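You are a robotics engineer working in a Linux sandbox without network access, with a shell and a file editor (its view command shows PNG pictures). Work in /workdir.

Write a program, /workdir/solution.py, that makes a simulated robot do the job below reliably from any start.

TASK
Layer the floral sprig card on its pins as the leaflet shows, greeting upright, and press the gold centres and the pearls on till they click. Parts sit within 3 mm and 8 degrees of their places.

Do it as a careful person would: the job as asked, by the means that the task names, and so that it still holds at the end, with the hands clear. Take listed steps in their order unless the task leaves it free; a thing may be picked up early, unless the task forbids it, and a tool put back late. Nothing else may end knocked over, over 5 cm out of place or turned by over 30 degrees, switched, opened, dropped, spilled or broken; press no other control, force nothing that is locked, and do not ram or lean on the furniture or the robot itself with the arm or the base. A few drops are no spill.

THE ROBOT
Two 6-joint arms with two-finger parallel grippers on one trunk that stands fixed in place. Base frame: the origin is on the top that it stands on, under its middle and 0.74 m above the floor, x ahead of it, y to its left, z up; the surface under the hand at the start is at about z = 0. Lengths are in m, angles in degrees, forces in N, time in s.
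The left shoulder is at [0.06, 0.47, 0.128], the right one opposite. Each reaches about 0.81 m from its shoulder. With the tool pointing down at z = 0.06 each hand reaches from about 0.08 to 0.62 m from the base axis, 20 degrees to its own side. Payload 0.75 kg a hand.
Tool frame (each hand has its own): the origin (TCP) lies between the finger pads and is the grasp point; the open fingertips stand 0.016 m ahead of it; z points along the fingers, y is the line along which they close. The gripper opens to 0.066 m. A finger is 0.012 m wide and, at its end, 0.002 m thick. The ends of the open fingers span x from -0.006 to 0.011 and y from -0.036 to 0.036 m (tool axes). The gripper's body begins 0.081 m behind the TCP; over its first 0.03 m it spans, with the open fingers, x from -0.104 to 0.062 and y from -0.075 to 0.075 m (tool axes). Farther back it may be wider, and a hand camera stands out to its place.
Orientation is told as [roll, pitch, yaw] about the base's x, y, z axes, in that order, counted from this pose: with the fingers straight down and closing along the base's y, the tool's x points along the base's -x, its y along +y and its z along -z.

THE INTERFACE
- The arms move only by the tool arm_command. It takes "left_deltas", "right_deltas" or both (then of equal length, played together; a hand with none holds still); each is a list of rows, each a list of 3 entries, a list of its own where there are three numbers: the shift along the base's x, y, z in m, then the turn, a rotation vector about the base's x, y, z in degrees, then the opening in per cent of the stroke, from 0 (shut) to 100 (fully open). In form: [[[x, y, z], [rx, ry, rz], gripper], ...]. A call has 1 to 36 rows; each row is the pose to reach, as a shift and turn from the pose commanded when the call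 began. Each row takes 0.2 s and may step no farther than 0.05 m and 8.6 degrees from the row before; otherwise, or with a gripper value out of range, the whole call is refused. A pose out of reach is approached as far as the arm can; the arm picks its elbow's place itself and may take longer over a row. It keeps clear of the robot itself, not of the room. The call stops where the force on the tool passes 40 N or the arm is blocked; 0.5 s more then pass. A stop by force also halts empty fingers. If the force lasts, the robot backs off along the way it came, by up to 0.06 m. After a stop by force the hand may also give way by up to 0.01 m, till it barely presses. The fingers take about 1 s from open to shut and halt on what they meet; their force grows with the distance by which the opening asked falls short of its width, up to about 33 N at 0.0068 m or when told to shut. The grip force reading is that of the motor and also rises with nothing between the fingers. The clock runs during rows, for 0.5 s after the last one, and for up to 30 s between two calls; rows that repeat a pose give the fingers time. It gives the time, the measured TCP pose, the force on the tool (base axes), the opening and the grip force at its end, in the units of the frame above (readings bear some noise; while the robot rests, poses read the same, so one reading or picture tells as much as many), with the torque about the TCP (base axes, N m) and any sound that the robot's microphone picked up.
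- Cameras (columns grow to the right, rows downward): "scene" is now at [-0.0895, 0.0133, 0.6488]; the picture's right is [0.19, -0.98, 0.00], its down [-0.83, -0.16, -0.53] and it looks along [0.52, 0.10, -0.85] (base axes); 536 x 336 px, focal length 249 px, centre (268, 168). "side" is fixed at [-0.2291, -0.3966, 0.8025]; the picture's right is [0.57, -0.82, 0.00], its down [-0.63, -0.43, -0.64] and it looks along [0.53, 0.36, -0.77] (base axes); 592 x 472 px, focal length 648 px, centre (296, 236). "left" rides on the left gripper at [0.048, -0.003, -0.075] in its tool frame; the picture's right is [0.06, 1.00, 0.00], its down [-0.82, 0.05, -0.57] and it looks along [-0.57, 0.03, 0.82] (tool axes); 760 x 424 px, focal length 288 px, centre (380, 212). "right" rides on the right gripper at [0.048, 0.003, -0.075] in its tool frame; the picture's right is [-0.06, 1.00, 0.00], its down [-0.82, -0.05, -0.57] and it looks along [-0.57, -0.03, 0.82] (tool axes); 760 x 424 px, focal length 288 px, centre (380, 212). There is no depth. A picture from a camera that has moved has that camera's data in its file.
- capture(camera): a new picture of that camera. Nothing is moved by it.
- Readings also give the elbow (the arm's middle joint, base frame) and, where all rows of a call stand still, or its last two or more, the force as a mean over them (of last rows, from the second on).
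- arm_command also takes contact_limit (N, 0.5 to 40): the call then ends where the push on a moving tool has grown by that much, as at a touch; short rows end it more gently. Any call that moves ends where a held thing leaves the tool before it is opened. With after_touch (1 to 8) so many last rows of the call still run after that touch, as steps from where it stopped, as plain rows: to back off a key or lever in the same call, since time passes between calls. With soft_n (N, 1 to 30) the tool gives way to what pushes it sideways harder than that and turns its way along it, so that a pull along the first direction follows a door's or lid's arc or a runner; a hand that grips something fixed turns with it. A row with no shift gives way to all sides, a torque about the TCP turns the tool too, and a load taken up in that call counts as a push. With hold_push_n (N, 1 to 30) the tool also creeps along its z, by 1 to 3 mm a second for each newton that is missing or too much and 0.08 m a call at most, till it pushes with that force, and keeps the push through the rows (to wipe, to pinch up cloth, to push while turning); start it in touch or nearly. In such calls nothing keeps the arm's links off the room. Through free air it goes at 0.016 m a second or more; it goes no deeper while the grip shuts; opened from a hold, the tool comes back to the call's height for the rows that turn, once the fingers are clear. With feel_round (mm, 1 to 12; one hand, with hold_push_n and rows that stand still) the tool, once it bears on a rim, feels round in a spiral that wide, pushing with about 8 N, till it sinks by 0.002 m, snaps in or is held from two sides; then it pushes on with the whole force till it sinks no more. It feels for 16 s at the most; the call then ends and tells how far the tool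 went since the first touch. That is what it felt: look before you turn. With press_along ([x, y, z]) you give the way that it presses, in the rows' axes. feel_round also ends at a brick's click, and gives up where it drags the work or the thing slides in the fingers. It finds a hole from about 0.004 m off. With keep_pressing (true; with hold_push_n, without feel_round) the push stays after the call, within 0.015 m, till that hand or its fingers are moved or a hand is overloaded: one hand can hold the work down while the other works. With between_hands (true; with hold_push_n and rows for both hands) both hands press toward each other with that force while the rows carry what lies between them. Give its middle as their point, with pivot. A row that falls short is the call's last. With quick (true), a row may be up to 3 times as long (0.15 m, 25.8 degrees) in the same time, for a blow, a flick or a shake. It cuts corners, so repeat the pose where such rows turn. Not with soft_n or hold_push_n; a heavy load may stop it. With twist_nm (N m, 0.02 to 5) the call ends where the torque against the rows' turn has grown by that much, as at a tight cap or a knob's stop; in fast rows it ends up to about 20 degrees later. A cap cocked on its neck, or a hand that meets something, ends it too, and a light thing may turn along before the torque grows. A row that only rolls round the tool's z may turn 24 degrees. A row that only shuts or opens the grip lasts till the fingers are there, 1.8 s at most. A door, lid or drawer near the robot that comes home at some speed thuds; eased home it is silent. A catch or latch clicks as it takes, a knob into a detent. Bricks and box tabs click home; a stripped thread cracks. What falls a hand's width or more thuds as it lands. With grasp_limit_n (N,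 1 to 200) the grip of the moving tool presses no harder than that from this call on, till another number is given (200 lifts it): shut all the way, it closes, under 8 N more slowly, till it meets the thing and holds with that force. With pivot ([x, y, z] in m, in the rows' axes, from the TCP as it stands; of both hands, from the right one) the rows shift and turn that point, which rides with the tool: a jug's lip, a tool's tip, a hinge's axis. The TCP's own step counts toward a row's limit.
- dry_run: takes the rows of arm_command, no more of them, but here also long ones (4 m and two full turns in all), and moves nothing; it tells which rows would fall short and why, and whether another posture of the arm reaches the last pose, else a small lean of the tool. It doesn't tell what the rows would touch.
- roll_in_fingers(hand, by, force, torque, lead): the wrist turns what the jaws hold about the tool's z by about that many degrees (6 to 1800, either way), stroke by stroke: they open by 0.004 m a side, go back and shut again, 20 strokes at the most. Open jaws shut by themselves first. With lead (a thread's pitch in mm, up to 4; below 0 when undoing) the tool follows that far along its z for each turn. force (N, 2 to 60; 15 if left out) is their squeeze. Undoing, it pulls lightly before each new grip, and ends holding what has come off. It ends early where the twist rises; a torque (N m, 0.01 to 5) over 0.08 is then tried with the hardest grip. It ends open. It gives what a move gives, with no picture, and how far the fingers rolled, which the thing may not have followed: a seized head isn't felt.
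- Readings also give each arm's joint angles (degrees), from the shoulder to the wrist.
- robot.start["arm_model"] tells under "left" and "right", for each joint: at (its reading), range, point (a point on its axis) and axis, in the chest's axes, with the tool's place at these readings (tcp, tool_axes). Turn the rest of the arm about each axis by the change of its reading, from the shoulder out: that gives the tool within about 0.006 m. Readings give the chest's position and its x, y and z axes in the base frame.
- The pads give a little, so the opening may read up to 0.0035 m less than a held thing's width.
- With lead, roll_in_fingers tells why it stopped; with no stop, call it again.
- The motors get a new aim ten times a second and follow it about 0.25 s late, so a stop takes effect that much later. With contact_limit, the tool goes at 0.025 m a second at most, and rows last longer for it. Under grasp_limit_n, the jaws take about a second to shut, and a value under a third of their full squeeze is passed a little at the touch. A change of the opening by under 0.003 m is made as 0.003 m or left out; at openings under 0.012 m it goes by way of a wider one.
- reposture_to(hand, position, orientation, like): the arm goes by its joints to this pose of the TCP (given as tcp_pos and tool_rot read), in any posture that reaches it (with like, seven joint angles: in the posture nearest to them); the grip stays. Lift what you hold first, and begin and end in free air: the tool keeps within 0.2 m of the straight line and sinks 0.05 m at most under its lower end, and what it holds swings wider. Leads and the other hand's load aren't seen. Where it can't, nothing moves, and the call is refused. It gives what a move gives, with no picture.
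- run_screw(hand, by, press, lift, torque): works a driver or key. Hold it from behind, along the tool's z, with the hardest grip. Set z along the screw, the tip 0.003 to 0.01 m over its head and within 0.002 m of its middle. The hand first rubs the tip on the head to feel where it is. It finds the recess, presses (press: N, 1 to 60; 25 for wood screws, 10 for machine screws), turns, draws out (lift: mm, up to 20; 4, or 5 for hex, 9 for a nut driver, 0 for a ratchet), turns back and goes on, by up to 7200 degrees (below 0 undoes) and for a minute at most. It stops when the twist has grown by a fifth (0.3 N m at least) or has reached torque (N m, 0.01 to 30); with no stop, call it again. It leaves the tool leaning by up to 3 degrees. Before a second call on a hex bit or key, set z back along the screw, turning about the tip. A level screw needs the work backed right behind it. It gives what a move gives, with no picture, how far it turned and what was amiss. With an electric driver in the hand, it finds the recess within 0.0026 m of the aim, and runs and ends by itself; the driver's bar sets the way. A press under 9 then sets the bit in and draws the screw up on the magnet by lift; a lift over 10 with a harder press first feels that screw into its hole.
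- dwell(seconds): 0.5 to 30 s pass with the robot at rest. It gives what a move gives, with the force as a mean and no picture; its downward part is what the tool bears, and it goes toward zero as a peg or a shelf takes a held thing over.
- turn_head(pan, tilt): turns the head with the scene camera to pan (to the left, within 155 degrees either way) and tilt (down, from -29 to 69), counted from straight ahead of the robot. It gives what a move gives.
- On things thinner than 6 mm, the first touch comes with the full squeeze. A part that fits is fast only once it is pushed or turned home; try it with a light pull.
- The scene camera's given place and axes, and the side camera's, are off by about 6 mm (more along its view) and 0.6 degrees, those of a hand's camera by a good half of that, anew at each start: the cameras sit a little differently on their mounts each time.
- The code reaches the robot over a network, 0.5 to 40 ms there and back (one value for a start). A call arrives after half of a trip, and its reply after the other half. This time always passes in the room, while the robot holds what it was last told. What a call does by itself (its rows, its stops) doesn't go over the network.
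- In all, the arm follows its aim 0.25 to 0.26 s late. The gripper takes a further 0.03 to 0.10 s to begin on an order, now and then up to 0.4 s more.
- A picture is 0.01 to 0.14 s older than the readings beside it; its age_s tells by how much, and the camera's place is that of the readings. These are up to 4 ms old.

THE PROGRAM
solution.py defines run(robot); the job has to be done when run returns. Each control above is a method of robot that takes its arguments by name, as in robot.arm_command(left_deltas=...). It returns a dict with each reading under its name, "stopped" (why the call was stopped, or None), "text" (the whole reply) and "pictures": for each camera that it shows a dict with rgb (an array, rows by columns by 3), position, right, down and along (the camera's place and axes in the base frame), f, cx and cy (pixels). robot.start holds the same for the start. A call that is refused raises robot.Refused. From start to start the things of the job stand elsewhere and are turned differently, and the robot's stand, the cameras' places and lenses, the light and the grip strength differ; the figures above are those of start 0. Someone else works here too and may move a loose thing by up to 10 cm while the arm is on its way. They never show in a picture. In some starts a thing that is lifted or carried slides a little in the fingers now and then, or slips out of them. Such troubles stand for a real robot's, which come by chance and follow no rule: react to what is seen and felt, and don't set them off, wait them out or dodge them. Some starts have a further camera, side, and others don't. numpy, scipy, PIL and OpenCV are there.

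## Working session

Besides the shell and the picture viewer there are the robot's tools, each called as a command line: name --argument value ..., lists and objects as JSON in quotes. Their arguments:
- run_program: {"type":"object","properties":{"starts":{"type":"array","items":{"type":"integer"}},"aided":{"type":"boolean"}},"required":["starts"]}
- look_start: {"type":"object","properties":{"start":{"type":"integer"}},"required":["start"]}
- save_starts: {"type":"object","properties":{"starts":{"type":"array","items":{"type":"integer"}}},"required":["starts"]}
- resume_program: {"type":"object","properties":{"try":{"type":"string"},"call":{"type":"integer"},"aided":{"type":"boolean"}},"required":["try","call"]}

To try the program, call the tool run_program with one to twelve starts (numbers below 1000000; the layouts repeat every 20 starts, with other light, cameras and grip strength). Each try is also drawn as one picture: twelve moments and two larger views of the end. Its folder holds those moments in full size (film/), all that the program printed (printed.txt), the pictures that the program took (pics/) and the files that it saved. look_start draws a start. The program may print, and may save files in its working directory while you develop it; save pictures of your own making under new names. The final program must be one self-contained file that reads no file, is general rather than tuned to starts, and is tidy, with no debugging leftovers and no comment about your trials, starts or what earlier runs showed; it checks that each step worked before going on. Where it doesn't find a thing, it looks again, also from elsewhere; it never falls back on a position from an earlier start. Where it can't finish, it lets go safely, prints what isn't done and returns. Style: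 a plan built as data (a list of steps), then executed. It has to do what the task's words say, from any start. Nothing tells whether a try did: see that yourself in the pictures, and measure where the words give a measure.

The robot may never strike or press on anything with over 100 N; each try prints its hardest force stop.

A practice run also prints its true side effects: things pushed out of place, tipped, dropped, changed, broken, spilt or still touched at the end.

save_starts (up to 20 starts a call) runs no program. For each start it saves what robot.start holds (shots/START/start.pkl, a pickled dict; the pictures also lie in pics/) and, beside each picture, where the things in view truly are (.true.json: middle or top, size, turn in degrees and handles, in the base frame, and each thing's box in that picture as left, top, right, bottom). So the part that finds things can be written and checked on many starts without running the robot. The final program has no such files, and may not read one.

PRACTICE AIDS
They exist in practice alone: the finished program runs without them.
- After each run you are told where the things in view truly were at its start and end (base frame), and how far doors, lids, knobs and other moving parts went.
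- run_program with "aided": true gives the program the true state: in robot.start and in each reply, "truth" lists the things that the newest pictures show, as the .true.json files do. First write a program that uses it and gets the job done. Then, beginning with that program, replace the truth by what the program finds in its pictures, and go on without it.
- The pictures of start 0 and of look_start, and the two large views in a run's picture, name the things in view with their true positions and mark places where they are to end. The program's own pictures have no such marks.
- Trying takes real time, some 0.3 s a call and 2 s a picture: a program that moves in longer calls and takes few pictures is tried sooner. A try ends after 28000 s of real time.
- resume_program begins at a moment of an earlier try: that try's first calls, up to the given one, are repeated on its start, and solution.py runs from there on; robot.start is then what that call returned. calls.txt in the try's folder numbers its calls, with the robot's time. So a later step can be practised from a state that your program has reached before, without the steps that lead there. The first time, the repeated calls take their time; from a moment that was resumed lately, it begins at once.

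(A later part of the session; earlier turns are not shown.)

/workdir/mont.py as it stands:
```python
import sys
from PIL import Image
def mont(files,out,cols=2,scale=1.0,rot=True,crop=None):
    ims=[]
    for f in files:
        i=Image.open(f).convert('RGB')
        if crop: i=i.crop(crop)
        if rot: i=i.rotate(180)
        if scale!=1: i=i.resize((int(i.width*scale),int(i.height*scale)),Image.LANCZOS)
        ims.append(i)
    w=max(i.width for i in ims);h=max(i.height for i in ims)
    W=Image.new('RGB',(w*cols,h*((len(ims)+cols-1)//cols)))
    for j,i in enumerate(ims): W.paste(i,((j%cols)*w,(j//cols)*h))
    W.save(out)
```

View /workdir/v/a.png

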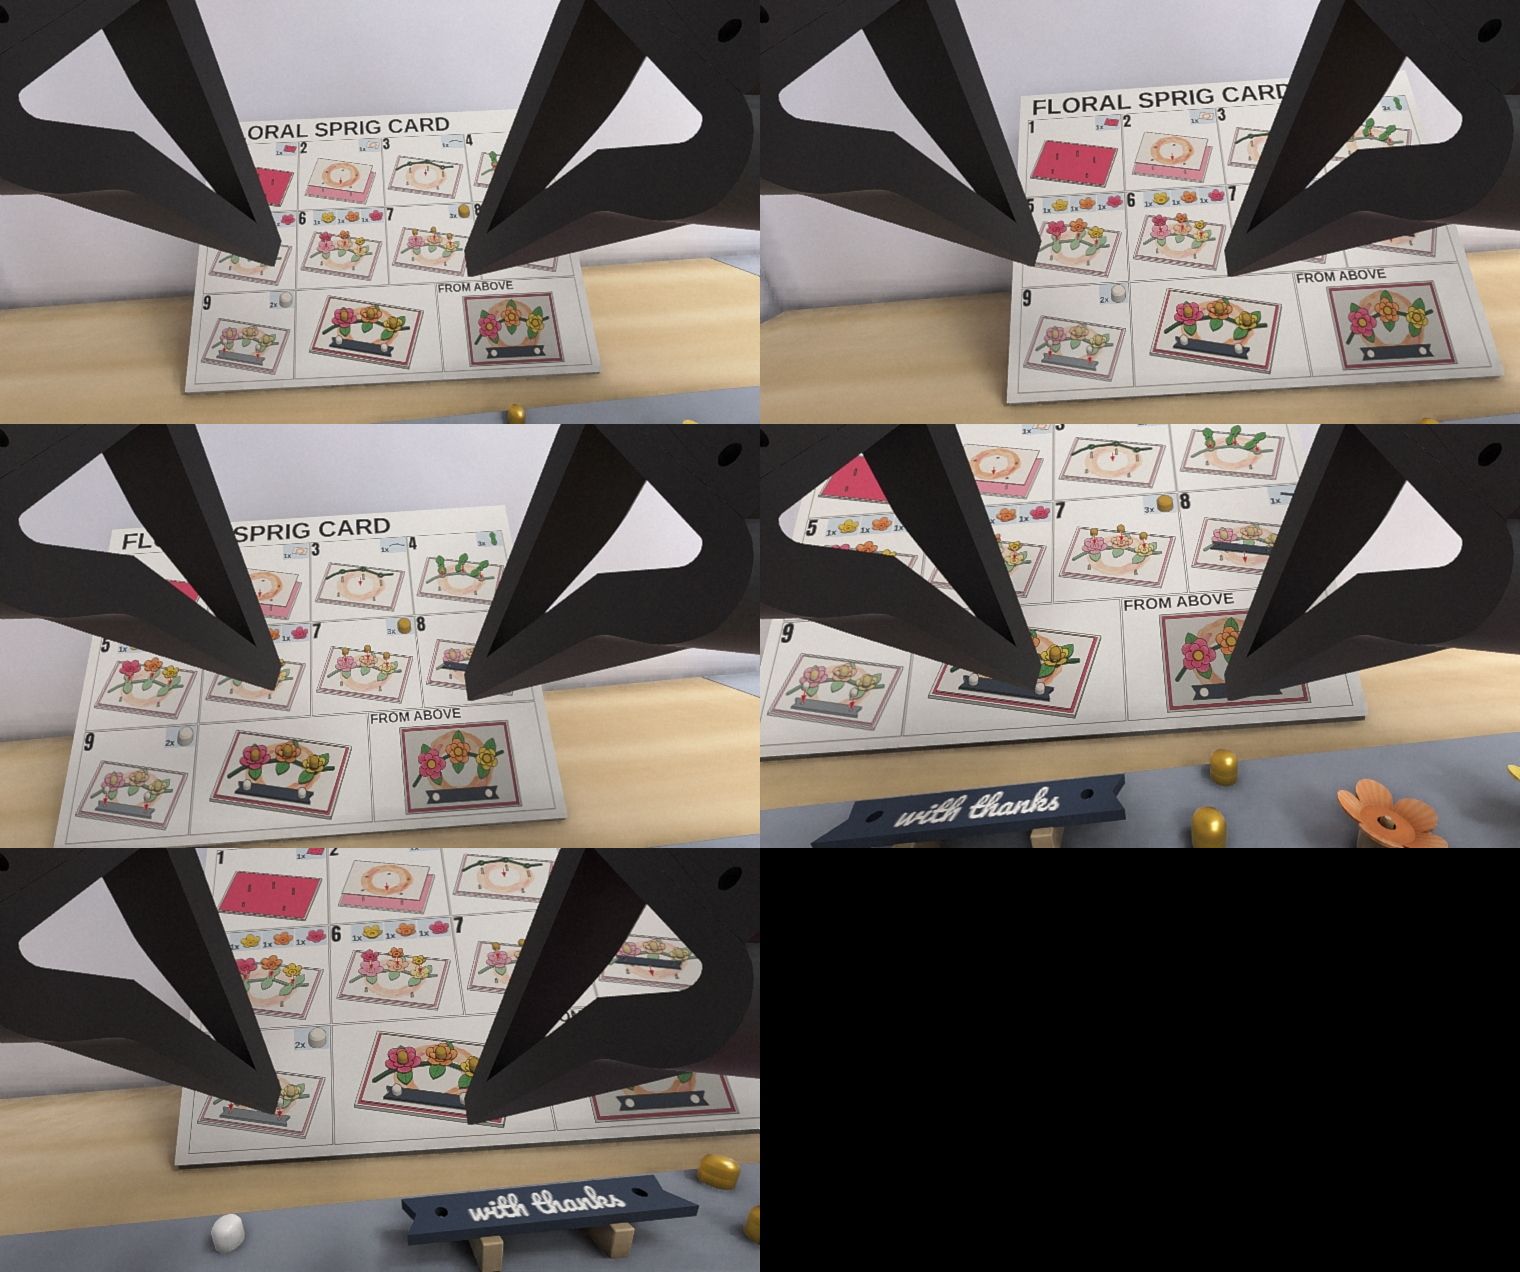

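View /workdir/v/b.png

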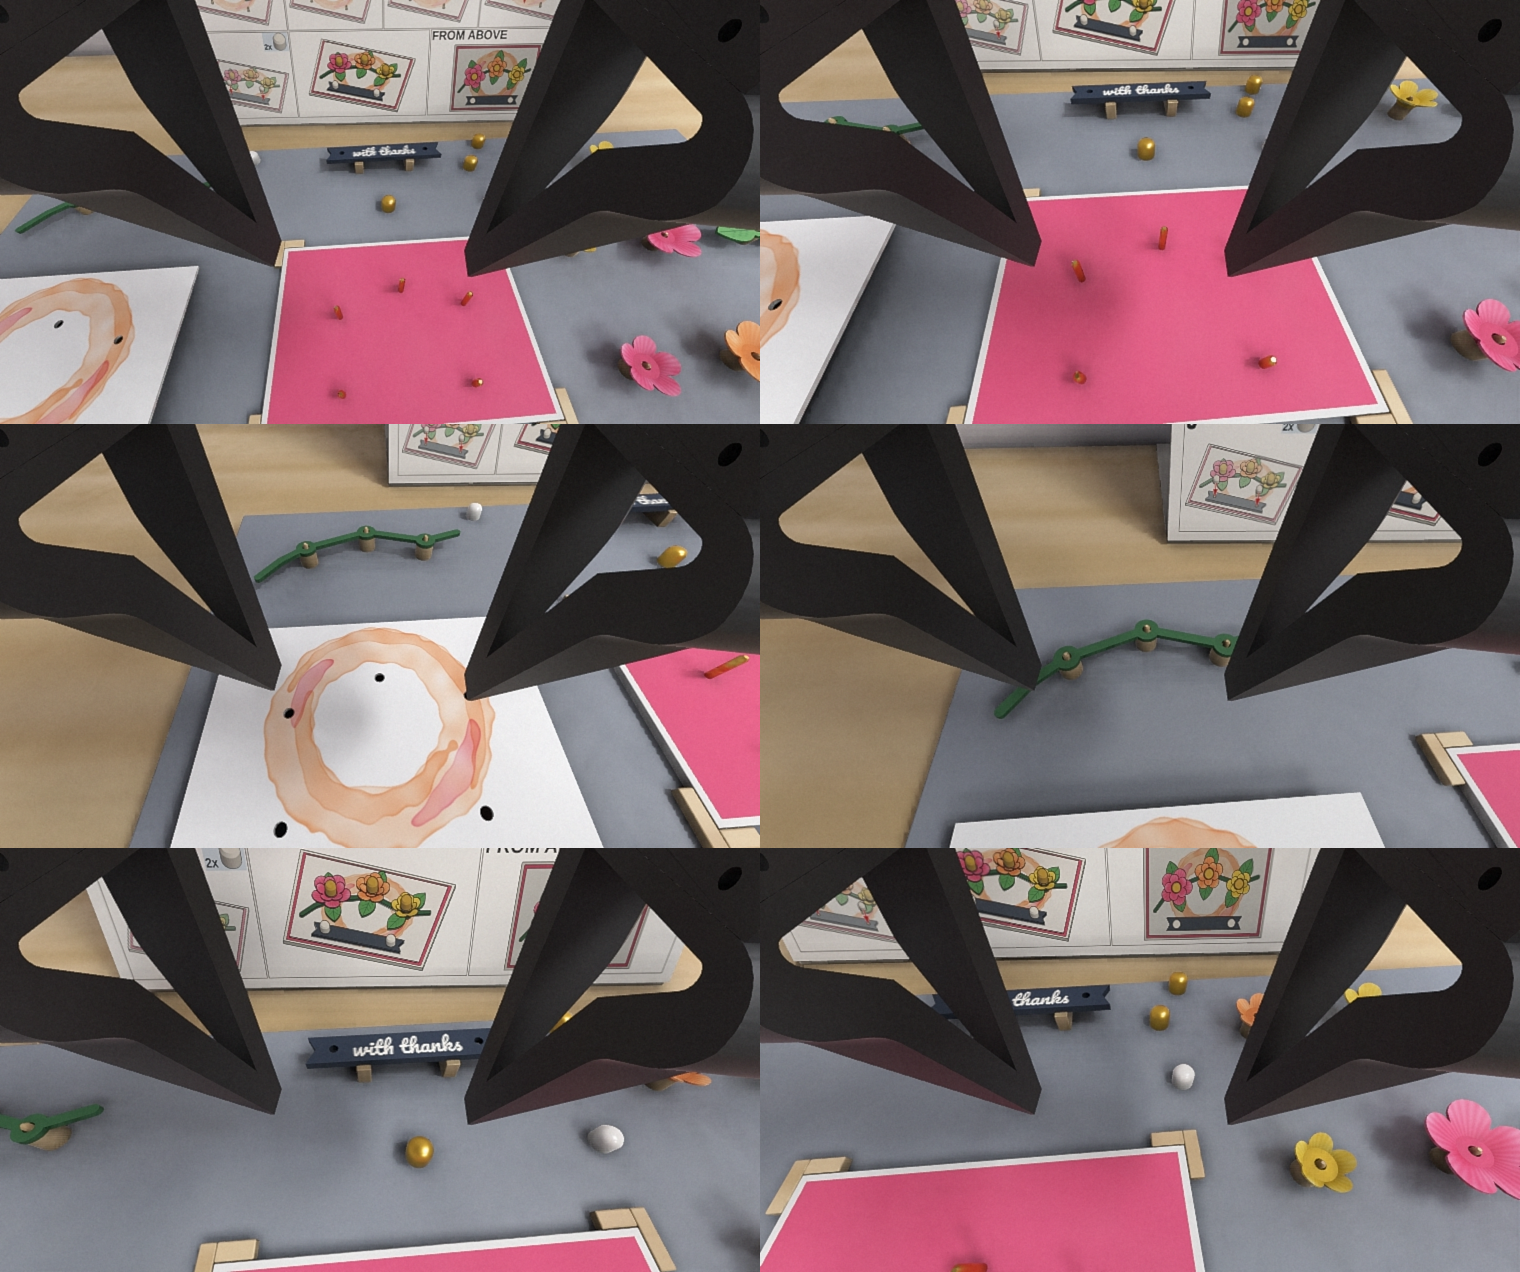

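```bash
cd /workdir; python3 -c "
import json
for s in range(20):
    d=json.load(open(f'shots/{s}/pics/000_side.json')); print(s,d['position'],d['f'],d['cx'],d['cy'])
from mont import *
mont([f'shots/{s}/pics/000_side.png' for s in range(1,10)],'v/a.png',3,rot=False)
"
```

```text
0 [-0.2291, -0.3966, 0.8025] 648.4 296.0 236.0
1 [0.4095, -0.7049, 0.6158] 560.8 296.0 236.0
2 [-0.0965, -0.3233, 0.8651] 605.7 296.0 236.0
3 [0.5105, -1.3274, 1.0311] 648.4 296.0 236.0
4 [-0.2044, -0.4492, 0.7265] 623.8 296.0 236.0
5 [0.4299, -0.574, 0.8021] 491.6 296.0 236.0
6 [-0.2049, -0.523, 0.7295] 622.8 296.0 236.0
7 [0.27, -0.8031, 0.3095] 636.3 296.0 236.0
8 [-0.1749, -0.5696, 0.7278] 567.6 296.0 236.0
9 [-0.3077, -0.4657, 0.7375] 538.4 296.0 236.0
10 [0.3943, -0.7255, 0.6105] 527.7 296.0 236.0
11 [0.0999, -0.7479, 0.5939] 564.2 296.0 236.0
12 [-0.3379, 0.4702, 0.6296] 636.1 296.0 236.0
13 [-0.1503, 0.4015, 0.8306] 569.3 296.0 236.0
14 [-0.2013, -0.4442, 0.8006] 648.4 296.0 236.0
15 [-0.1615, -0.4364, 0.7582] 599.5 296.0 236.0
16 [-0.247, -0.5014, 0.72] 648.4 296.0 236.0
17 [-0.1023, -0.4285, 0.8658] 553.1 296.0 236.0
18 [-0.2622, -0.5925, 0.6114] 610.1 296.0 236.0
19 [-0.2634, -0.5827, 0.5973] 609.8 296.0 236.0
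```

View /workdir/v/a.png

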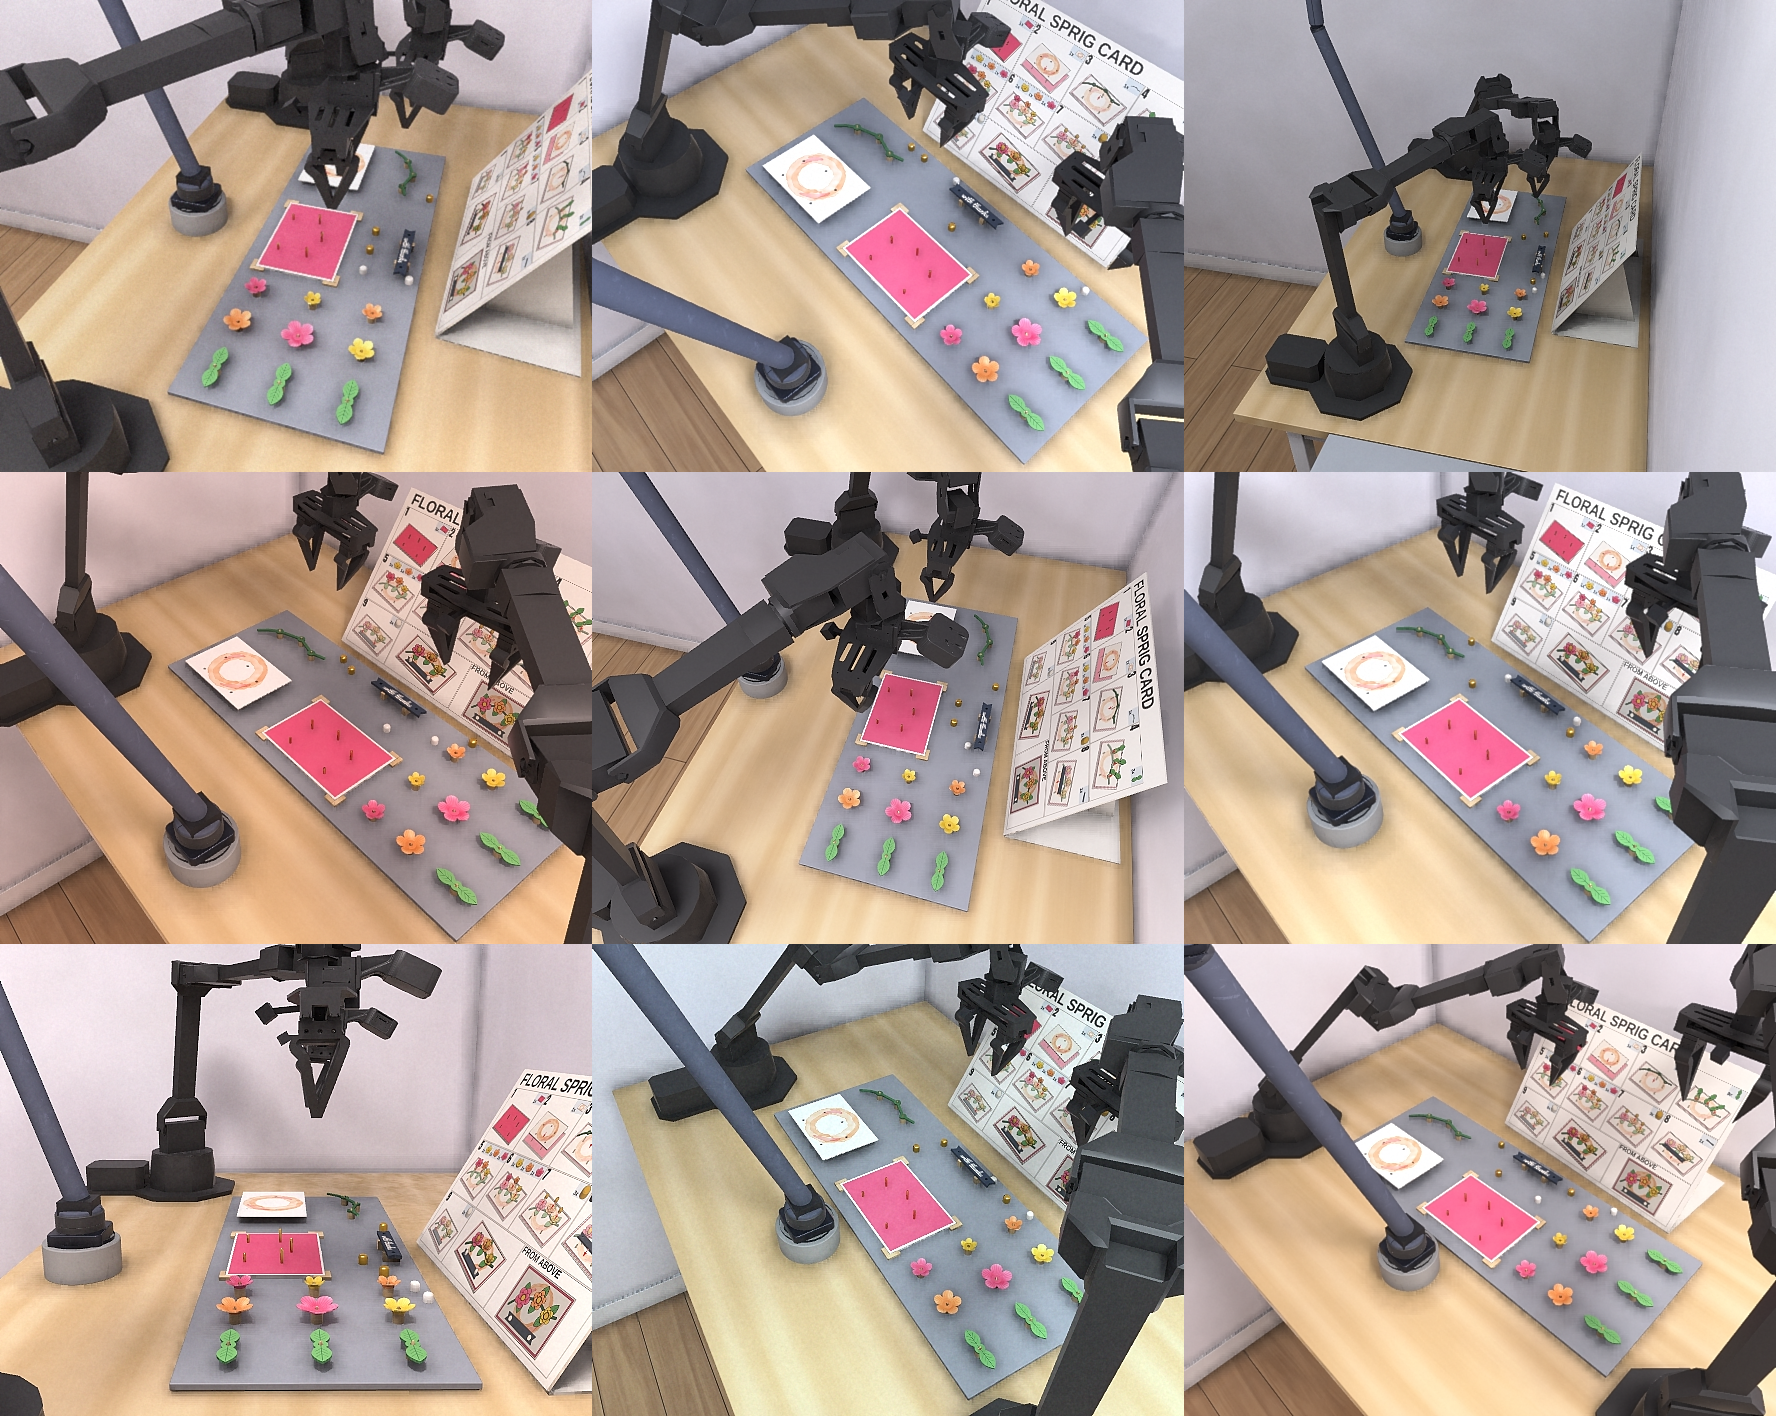

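View /workdir/runs/003_start0/film.png

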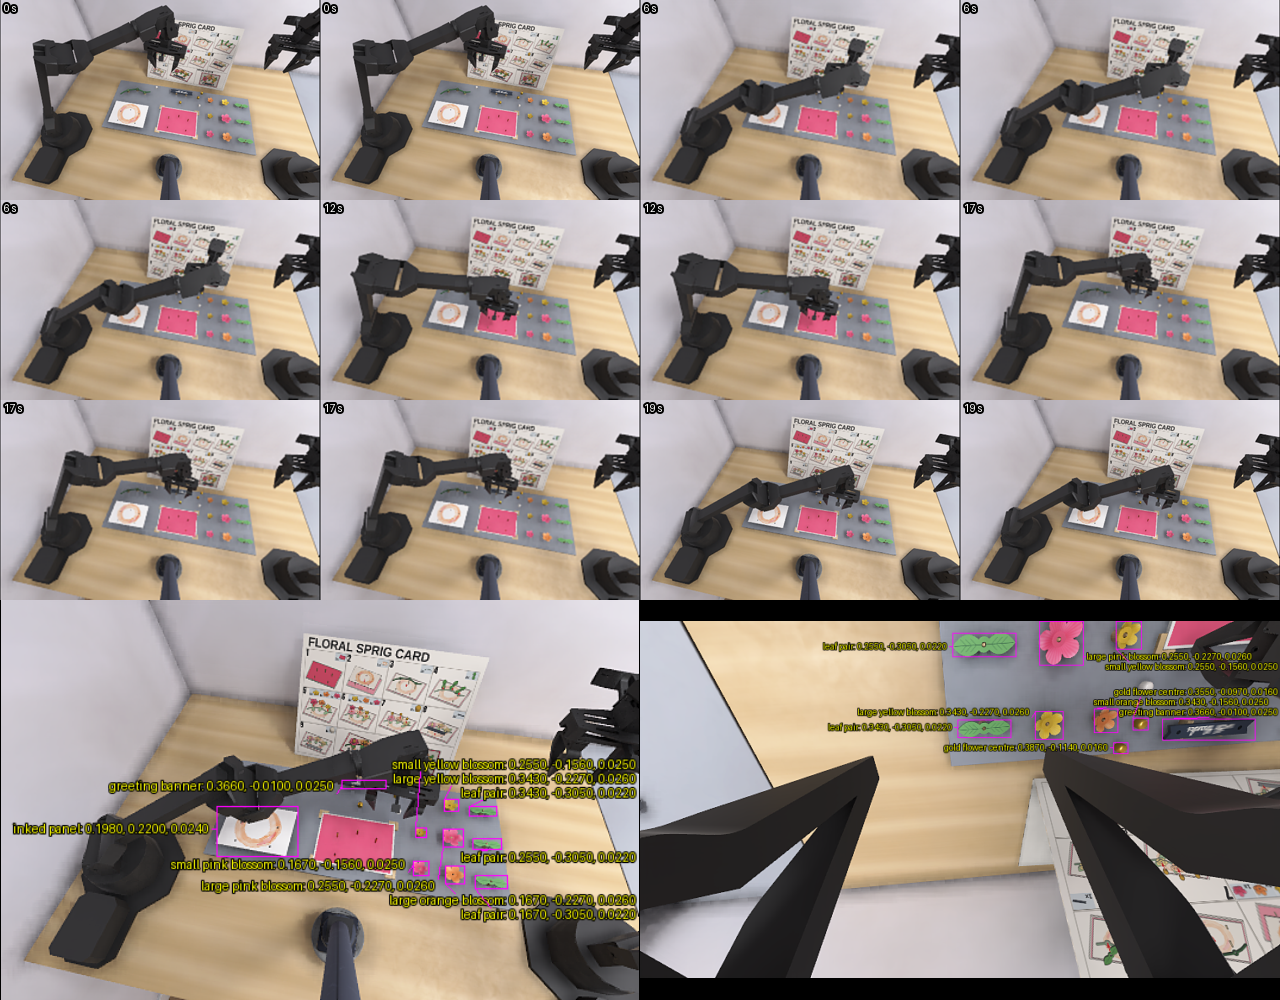

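```bash
mkdir -p /workdir/dev; cd /workdir; cat > dev/base0.py <<'EOF'
import numpy as np, pickle, time
from scipy.spatial.transform import Rotation as Rot

R0 = np.diag([-1.0, 1.0, -1.0])
def rot_of(rpy): return Rot.from_euler('xyz', rpy, degrees=True).as_matrix() @ R0
def rz(a): return Rot.from_euler('z', a, degrees=True).as_matrix()
def ry(a): return Rot.from_euler('y', a, degrees=True).as_matrix()
def rx(a): return Rot.from_euler('x', a, degrees=True).as_matrix()

class Dev:
    def __init__(s, robot):
        s.r = robot; s.st = robot.start; s.log = []; s.pics = []
        s.cmd = {h: s.pose(h) for h in ('left', 'right')}
        s.g = {'left': 100, 'right': 100}
    def pose(s, h): return np.array(s.st[h + '_tcp_pos']), rot_of(s.st[h + '_tool_rot'])
    def go(s, h, p, R=None, g=None, step=0.03, hold=0, quiet=False, **kw):
        p0, Rc = s.cmd[h]
        if R is None: R = Rc
        if g is not None: s.g[h] = g
        d = np.array(p) - p0
        rv = Rot.from_matrix(R @ Rc.T).as_rotvec(degrees=True)
        n = int(max(np.linalg.norm(d) / step, np.linalg.norm(rv) / 7, 0)) + 1
        rows = [[(d * k / n).tolist(), (rv * k / n).tolist(), s.g[h]] for k in range(1, n + 1)]
        rows += [rows[-1]] * hold
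        s.st = s.r.arm_command(**{h + '_deltas': rows}, **kw)
        s.cmd[h] = (np.array(p, float), R)
        s.log.append((h, np.array(p, float), R, s.g[h], {k: v for k, v in s.st.items() if k not in ('pictures',)}))
        if not quiet: print(h, np.round(p, 4), s.st[h + '_tcp_pos'], s.st[h + '_tool_rot'], s.st[h + '_contact_force'], s.st[h+'_width'], s.st['stopped'], '|', ' '.join(l for l in s.st['text'].split('\n') if not l.startswith(('left', 'right', 'chest', 'head', 'clock'))))
        return s.st
    def shot(s, cam, tag=''):
        c = s.r.capture(camera=cam)
        p = dict(c['pictures'][cam]); p['tag'] = tag; p['cam'] = cam; p['st'] = {k: v for k, v in s.st.items() if k not in ('pictures','truth')}; p['truth'] = c.get('truth'); p['nlog'] = len(s.log)
        s.pics.append(p)
        return p
    def save(s):
        pickle.dump((s.log, s.pics), open('data.pkl', 'wb'))
EOF
cat dev/base0.py > solution.py; cat >> solution.py <<'EOF'
def run(robot):
    d = Dev(robot)
    try: main(d)
    finally: d.save()
def main(d):
    d.go('left', [0.28, 0.25, 0.2], rot_of([0, 0, 0]))
    # leaflet
    for p, r in [([0.33, -0.12, 0.16], [0, -30, 0]), ([0.385, -0.12, 0.07], [0, -35, 0]), ([0.39, -0.12, 0.085], [0, -45, 0]), ([0.385, -0.0, 0.07], [0, -35, 0]), ([0.44, -0.14, 0.19], [0, -40, 0])]:
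        d.go('right', p, rot_of(r)); d.shot('right', 'leaflet')
    d.go('right', [0.3, -0.2, 0.15], rot_of([0, 0, 0]))
    # top views of parts
    for x, y in [(0.343, -0.156), (0.343, -0.227), (0.343, -0.305), (0.255, -0.305), (0.255, -0.227), (0.255, -0.156), (0.167, -0.156), (0.167, -0.227)]:
        d.go('right', [x + 0.02, y, 0.062], rot_of([0, 10, 0])); d.shot('right', 'top')
    d.go('right', [0.22, -0.1, 0.1], rot_of([0, 0, 0]))
    for p, r in [([0.22, -0.01, 0.1], [0, 10, 0]), ([0.24, -0.01, 0.06], [0, 10, 0]), ([0.19, -0.01, 0.055], [0, 0, 0]), ([0.2, -0.06, 0.06], [0, -30, 70]), ([0.2, -0.08, 0.05], [0, -50, 70]), ([0.2, -0.12, 0.06], [0, -50, 70])]:
        d.go('right', p, rot_of(r)); d.shot('right', 'card')
    d.go('right', [0.25, -0.25, 0.2], rot_of([0, 0, 0]))
    for p, r in [([0.34, 0.223, 0.12], [0, 15, 0]), ([0.36, 0.223, 0.065], [0, 20, 0]), ([0.25, 0.22, 0.1], [0, 20, 0]), ([0.2, 0.3, 0.12], [0, -20, -80]), ([0.2, 0.31, 0.06], [0, -40, -80])]:
        d.go('left', p, rot_of(r)); d.shot('left', 'panel')
    d.go('left', [0.2, 0.25, 0.12], rot_of([0, 0, 0]))
    d.go('left', [0.37, 0, 0.1], rot_of([0, 0, 0]))
    d.go('left', [0.37, 0, 0.065], rot_of([0, 0, 0])); d.shot('left', 'banner')
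    d.go('left', [0.31, 0, 0.065], rot_of([0, -35, 0])); d.shot('left', 'banner')
EOF
```

```text
(no output)
```

run_program --starts '[0]'

```text
start 0: the program ran to its end; ended at 48 s after 58 calls; force stops 1, the hardest at 40 N; side effects: none; picture: runs/004_start0/film.png
truly, at the start (base frame, m): inked panel middle [0.198, 0.22, 0.024], turned -90.0 degrees; sprig stem middle [0.325, 0.223, 0.023], turned -90.0 degrees; leaf pair middle [0.343, -0.305, 0.022], turned -90.0 degrees; large pink blossom middle [0.255, -0.227, 0.026], turned -90.0 degrees; small pink blossom middle [0.167, -0.156, 0.025], turned -90.0 degrees; leaf pair middle [0.255, -0.305, 0.022], turned -90.0 degrees; large orange blossom middle [0.167, -0.227, 0.026], turned -90.0 degrees; small orange blossom middle [0.343, -0.156, 0.025], turned -90.0 degrees; leaf pair middle [0.167, -0.305, 0.022], turned -90.0 degrees; large yellow blossom middle [0.343, -0.227, 0.026], turned -90.0 degrees; small yellow blossom middle [0.255, -0.156, 0.025], turned -90.0 degrees; greeting banner middle [0.366, -0.01, 0.025], turned -90.0 degrees; gold flower centre middle [0.355, -0.097, 0.016], turned 70.0 degrees; gold flower centre middle [0.387, -0.114, 0.016], turned -179.0 degrees; gold flower centre middle [0.31, -0.01, 0.016], turned -90.0 degrees; white pearl middle [0.38, 0.124, 0.015], turned 123.0 degrees
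truly, at the end (base frame, m): inked panel middle [0.198, 0.22, 0.024], turned -90.0 degrees; sprig stem middle [0.325, 0.223, 0.023], turned -90.0 degrees; leaf pair middle [0.343, -0.305, 0.022], turned -90.0 degrees; large pink blossom middle [0.255, -0.227, 0.026], turned -90.0 degrees; small pink blossom middle [0.167, -0.156, 0.025], turned -90.0 degrees; leaf pair middle [0.255, -0.305, 0.022], turned -90.0 degrees; large orange blossom middle [0.167, -0.227, 0.026], turned -90.0 degrees; small orange blossom middle [0.343, -0.156, 0.025], turned -90.0 degrees; leaf pair middle [0.167, -0.305, 0.022], turned -90.0 degrees; large yellow blossom middle [0.343, -0.227, 0.026], turned -90.0 degrees; small yellow blossom middle [0.255, -0.156, 0.025], turned -90.0 degrees; greeting banner middle [0.362, -0.008, 0.025], turned -86.0 degrees; gold flower centre middle [0.355, -0.097, 0.016], turned 70.0 degrees; gold flower centre middle [0.387, -0.114, 0.016], turned -179.0 degrees; gold flower centre middle [0.31, -0.01, 0.016], turned -90.0 degrees; white pearl middle [0.38, 0.124, 0.015], turned 123.0 degrees
ne | 
right [ 0.24 -0.01  0.06] [0.2398, -0.0128, 0.0609] [-0.1, 9.0, -0.1] [2.1, 1.8, 3.5] 0.0661 None | 
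right [ 0.19  -0.01   0.055] [0.186, -0.0134, 0.0456] [-1.5, 0.2, 0.1] [4.1, 15.1, -2.4] 0.0661 None | 
right [ 0.2  -0.06  0.06] [0.1979, -0.0626, 0.0537] [0.1, -29.0, 70.1] [2.3, 10.7, -3.7] 0.0661 None | 
right [ 0.2  -0.08  0.05] [0.1986, -0.0821, 0.0465] [0.8, -49.2, 69.6] [1.1, 7.0, -3.0] 0.0661 None | 
right [ 0.2  -0.12  0.06] [0.1979, -0.1205, 0.0593] [0.9, -49.7, 69.7] [2.4, 7.8, -6.2] 0.0661 None | 
right [ 0.25 -0.25  0.2 ] [0.2038, -0.1411, 0.0707] [5.1, -43.9, 59.0] [0.7, 0.9, -8.2] 0.0661 None | 
left [0.34  0.223 0.12 ] [0.3352, 0.2255, 0.1237] [-0.5, 14.7, 0.1] [-9.2, 6.0, -2.0] 0.0661 None | 
left [0.36  0.223 0.065] [0.3553, 0.2258, 0.0688] [0.0, 20.2, 0.4] [-9.3, 5.7, -0.2] 0.0661 None | 
left [0.25 0.22 0.1 ] [0.2513, 0.2213, 0.1016] [0.2, 20.2, 0.0] [8.3, -8.3, 0.0] 0.0661 None | 
left [0.2  0.3  0.12] [0.202, 0.2951, 0.1031] [-6.5, -12.1, -71.8] [6.3, -3.0, -10.3] 0.0661 stopped in row 13 (left hand): the force on the tool passed its limit at 40 N (the readings are from after the stop); the commanded pose is now the measured one | the left upper arm leant on something, up to 44 N hardest press of base, trunk or arm so far: 42 N stops so far: 1, the hardest at 40 N stopped in row 13 (left hand): the force on the tool passed its limit at 40 N (the readings are from after the stop); the commanded pose is now the measured one
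left [0.2  0.31 0.06] [0.204, 0.2964, 0.0527] [-10.2, -31.3, -68.2] [0.9, 0.8, 5.4] 0.0661 None | the left upper arm leant on something, up to 25 N hardest press of base, trunk or arm so far: 42 N stops so far: 1, the hardest at 40 N
left [0.2  0.25 0.12] [0.204, 0.24, 0.1072] [-1.8, 7.4, 10.5] [-5.1, 6.8, -3.2] 0.0661 None | the left upper arm leant on something, up to 8 N hardest press of base, trunk or arm so far: 42 N stops so far: 1, the hardest at 40 N
left [0.37 0.   0.1 ] [0.374, -0.0096, 0.0835] [-1.3, 7.8, 10.6] [-12.7, 17.9, -2.9] 0.0661 None | hardest press of base, trunk or arm so far: 42 N stops so far: 1, the hardest at 40 N
left [0.37  0.    0.065] [0.3743, -0.0108, 0.0454] [-1.1, 7.9, 11.0] [14.0, -19.6, 7.1] 0.0661 None | hardest press of base, trunk or arm so far: 42 N stops so far: 1, the hardest at 40 N
left [0.31  0.    0.065] [0.3124, -0.0104, 0.0364] [-6.8, -26.5, 10.7] [5.9, -17.6, -3.1] 0.0661 None | hardest press of base, trunk or arm so far: 42 N stops so far: 1, the hardest at 40 N
```

```bash
cd /workdir; cut -c1-200 runs/004_start0/printed.txt | head -20; ls runs/004_start0; cat > dev/ld.py <<'EOF'
import pickle, numpy as np, cv2
from PIL import Image
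def load(run): return pickle.load(open(f'/workdir/runs/{run}/data.pkl','rb'))
def sheet(ims,out,cols=2,scale=1.0,rot=True,crop=None):
    L=[]
    for a in ims:
        i=Image.fromarray(np.ascontiguousarray(a))
        if crop: i=i.crop(crop)
        if rot: i=i.rotate(180)
        if scale!=1: i=i.resize((int(i.width*scale),int(i.height*scale)),Image.BICUBIC)
        L.append(i)
    w=max(i.width for i in L);h=max(i.height for i in L)
    W=Image.new('RGB',(w*cols,h*((len(L)+cols-1)//cols)))
    for j,i in enumerate(L): W.paste(i,((j%cols)*w,(j//cols)*h))
    W.save('/workdir/v/'+out+'.png')
EOF
cd dev; python3 -c "
from ld import *
log,P=load('004_start0')
print([(i,p['tag']) for i,p in enumerate(P)])
sheet([p['rgb'] for p in P[:4]],'a',2)
sheet([p['rgb'] for p in P[5:13]],'b',4,1.6,crop=(240,0,520,280))
sheet([p['rgb'] for p in P[13:19]],'c',2)
sheet([p['rgb'] for p in P[19:]],'d',2)
"
```

```text
left [0.28 0.25 0.2 ] [0.2798, 0.2484, 0.2032] [0.1, 0.1, -0.1] [6.9, -6.5, 3.6] 0.0661 None | 
right [ 0.33 -0.12  0.16] [0.3266, -0.1244, 0.1585] [-0.5, -30.0, 0.4] [-1.6, -3.3, 2.6] 0.0661 None | 
right [ 0.385 -0.12   0.07 ] [0.382, -0.1206, 0.0722] [0.1, -35.1, 0.3] [1.3, 1.2, 3.8] 0.0661 None | 
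right [ 0.39  -0.12   0.085] [0.3889, -0.1206, 0.0804] [-0.2, -44.8, 0.5] [4.3, 6.9, -1.1] 0.0661 None | 
right [ 0.385 -0.     0.07 ] [0.3828, -0.0052, 0.0671] [-0.7, -35.3, 0.7] [-5.7, -13.4, -0.5] 0.0661 None | 
right [ 0.44 -0.14  0.19] [0.4409, -0.1412, 0.18] [-1.3, -39.7, 1.1] [7.6, 11.8, 0.4] 0.0661 None | 
right [ 0.3  -0.2   0.15] [0.3013, -0.2002, 0.1452] [-0.5, -0.2, 0.1] [7.4, 7.5, -1.2] 0.0661 None | 
right [ 0.363 -0.156  0.062] [0.3599, -0.1606, 0.0603] [-0.2, 9.7, -0.2] [-9.2, -7.8, -1.9] 0.0661 None | 
right [ 0.363 -0.227  0.062] [0.3606, -0.2287, 0.0569] [-0.5, 10.7, -0.3] [10.0, 7.6, -1.8] 0.0661 None | 
right [ 0.363 -0.305  0.062] [0.3614, -0.3045, 0.0587] [-0.2, 10.8, -0.3] [10.8, 5.4, -1.1] 0.0661 None | 
right [ 0.275 -0.305  0.062] [0.2759, -0.3062, 0.0641] [-0.3, 10.3, 0.0] [8.9, 5.1, -0.6] 0.0661 None | 
right [ 0.275 -0.227  0.062] [0.2721, -0.2314, 0.0631] [-0.1, 9.8, 0.0] [-5.8, -6.8, -0.6] 0.0661 None | 
right [ 0.275 -0.156  0.062] [0.2722, -0.1627, 0.0614] [-0.3, 9.7, 0.0] [-5.9, -7.3, 0.1] 0.0661 None | 
right [ 0.187 -0.156  0.062] [0.1867, -0.1585, 0.0585] [-0.9, 9.9, 0.0] [6.2, 9.3, -2.6] 0.0661 None | 
right [ 0.187 -0.227  0.062] [0.1854, -0.2267, 0.0609] [-0.5, 10.0, -0.3] [5.4, 8.2, -0.5] 0.0661 None | 
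right [ 0.22 -0.1   0.1 ] [0.2186, -0.1046, 0.0984] [-0.2, -0.2, 0.0] [-4.5, -8.9, -1.8] 0.0661 None | 
right [ 0.22 -0.01  0.1 ] [0.222, -0.016, 0.0956] [-0.5, 9.1, -0.1] [-5.9, -13.1, -1.8] 0.0661 None | 
right [ 0.24 -0.01  0.06] [0.2398, -0.0128, 0.0609] [-0.1, 9.0, -0.1] [2.1, 1.8, 3.5] 0.0661 None | 
right [ 0.19  -0.01   0.055] [0.186, -0.0134, 0.0456] [-1.5, 0.2, 0.1] [4.1, 15.1, -2.4] 0.0661 None | 
right [ 0.2  -0.06  0.06] [0.1979, -0.0626, 0.0537] [0.1, -29.0, 70.1] [2.3, 10.7, -3.7] 0.0661 None | 
calls.txt
data.pkl
film
film.png
pics
printed.txt
solution.py
[(0, 'leaflet'), (1, 'leaflet'), (2, 'leaflet'), (3, 'leaflet'), (4, 'leaflet'), (5, 'top'), (6, 'top'), (7, 'top'), (8, 'top'), (9, 'top'), (10, 'top'), (11, 'top'), (12, 'top'), (13, 'card'), (14, 'card'), (15, 'card'), (16, 'card'), (17, 'card'), (18, 'card'), (19, 'panel'), (20, 'panel'), (21, 'panel'), (22, 'panel'), (23, 'panel'), (24, 'banner'), (25, 'banner')]
```

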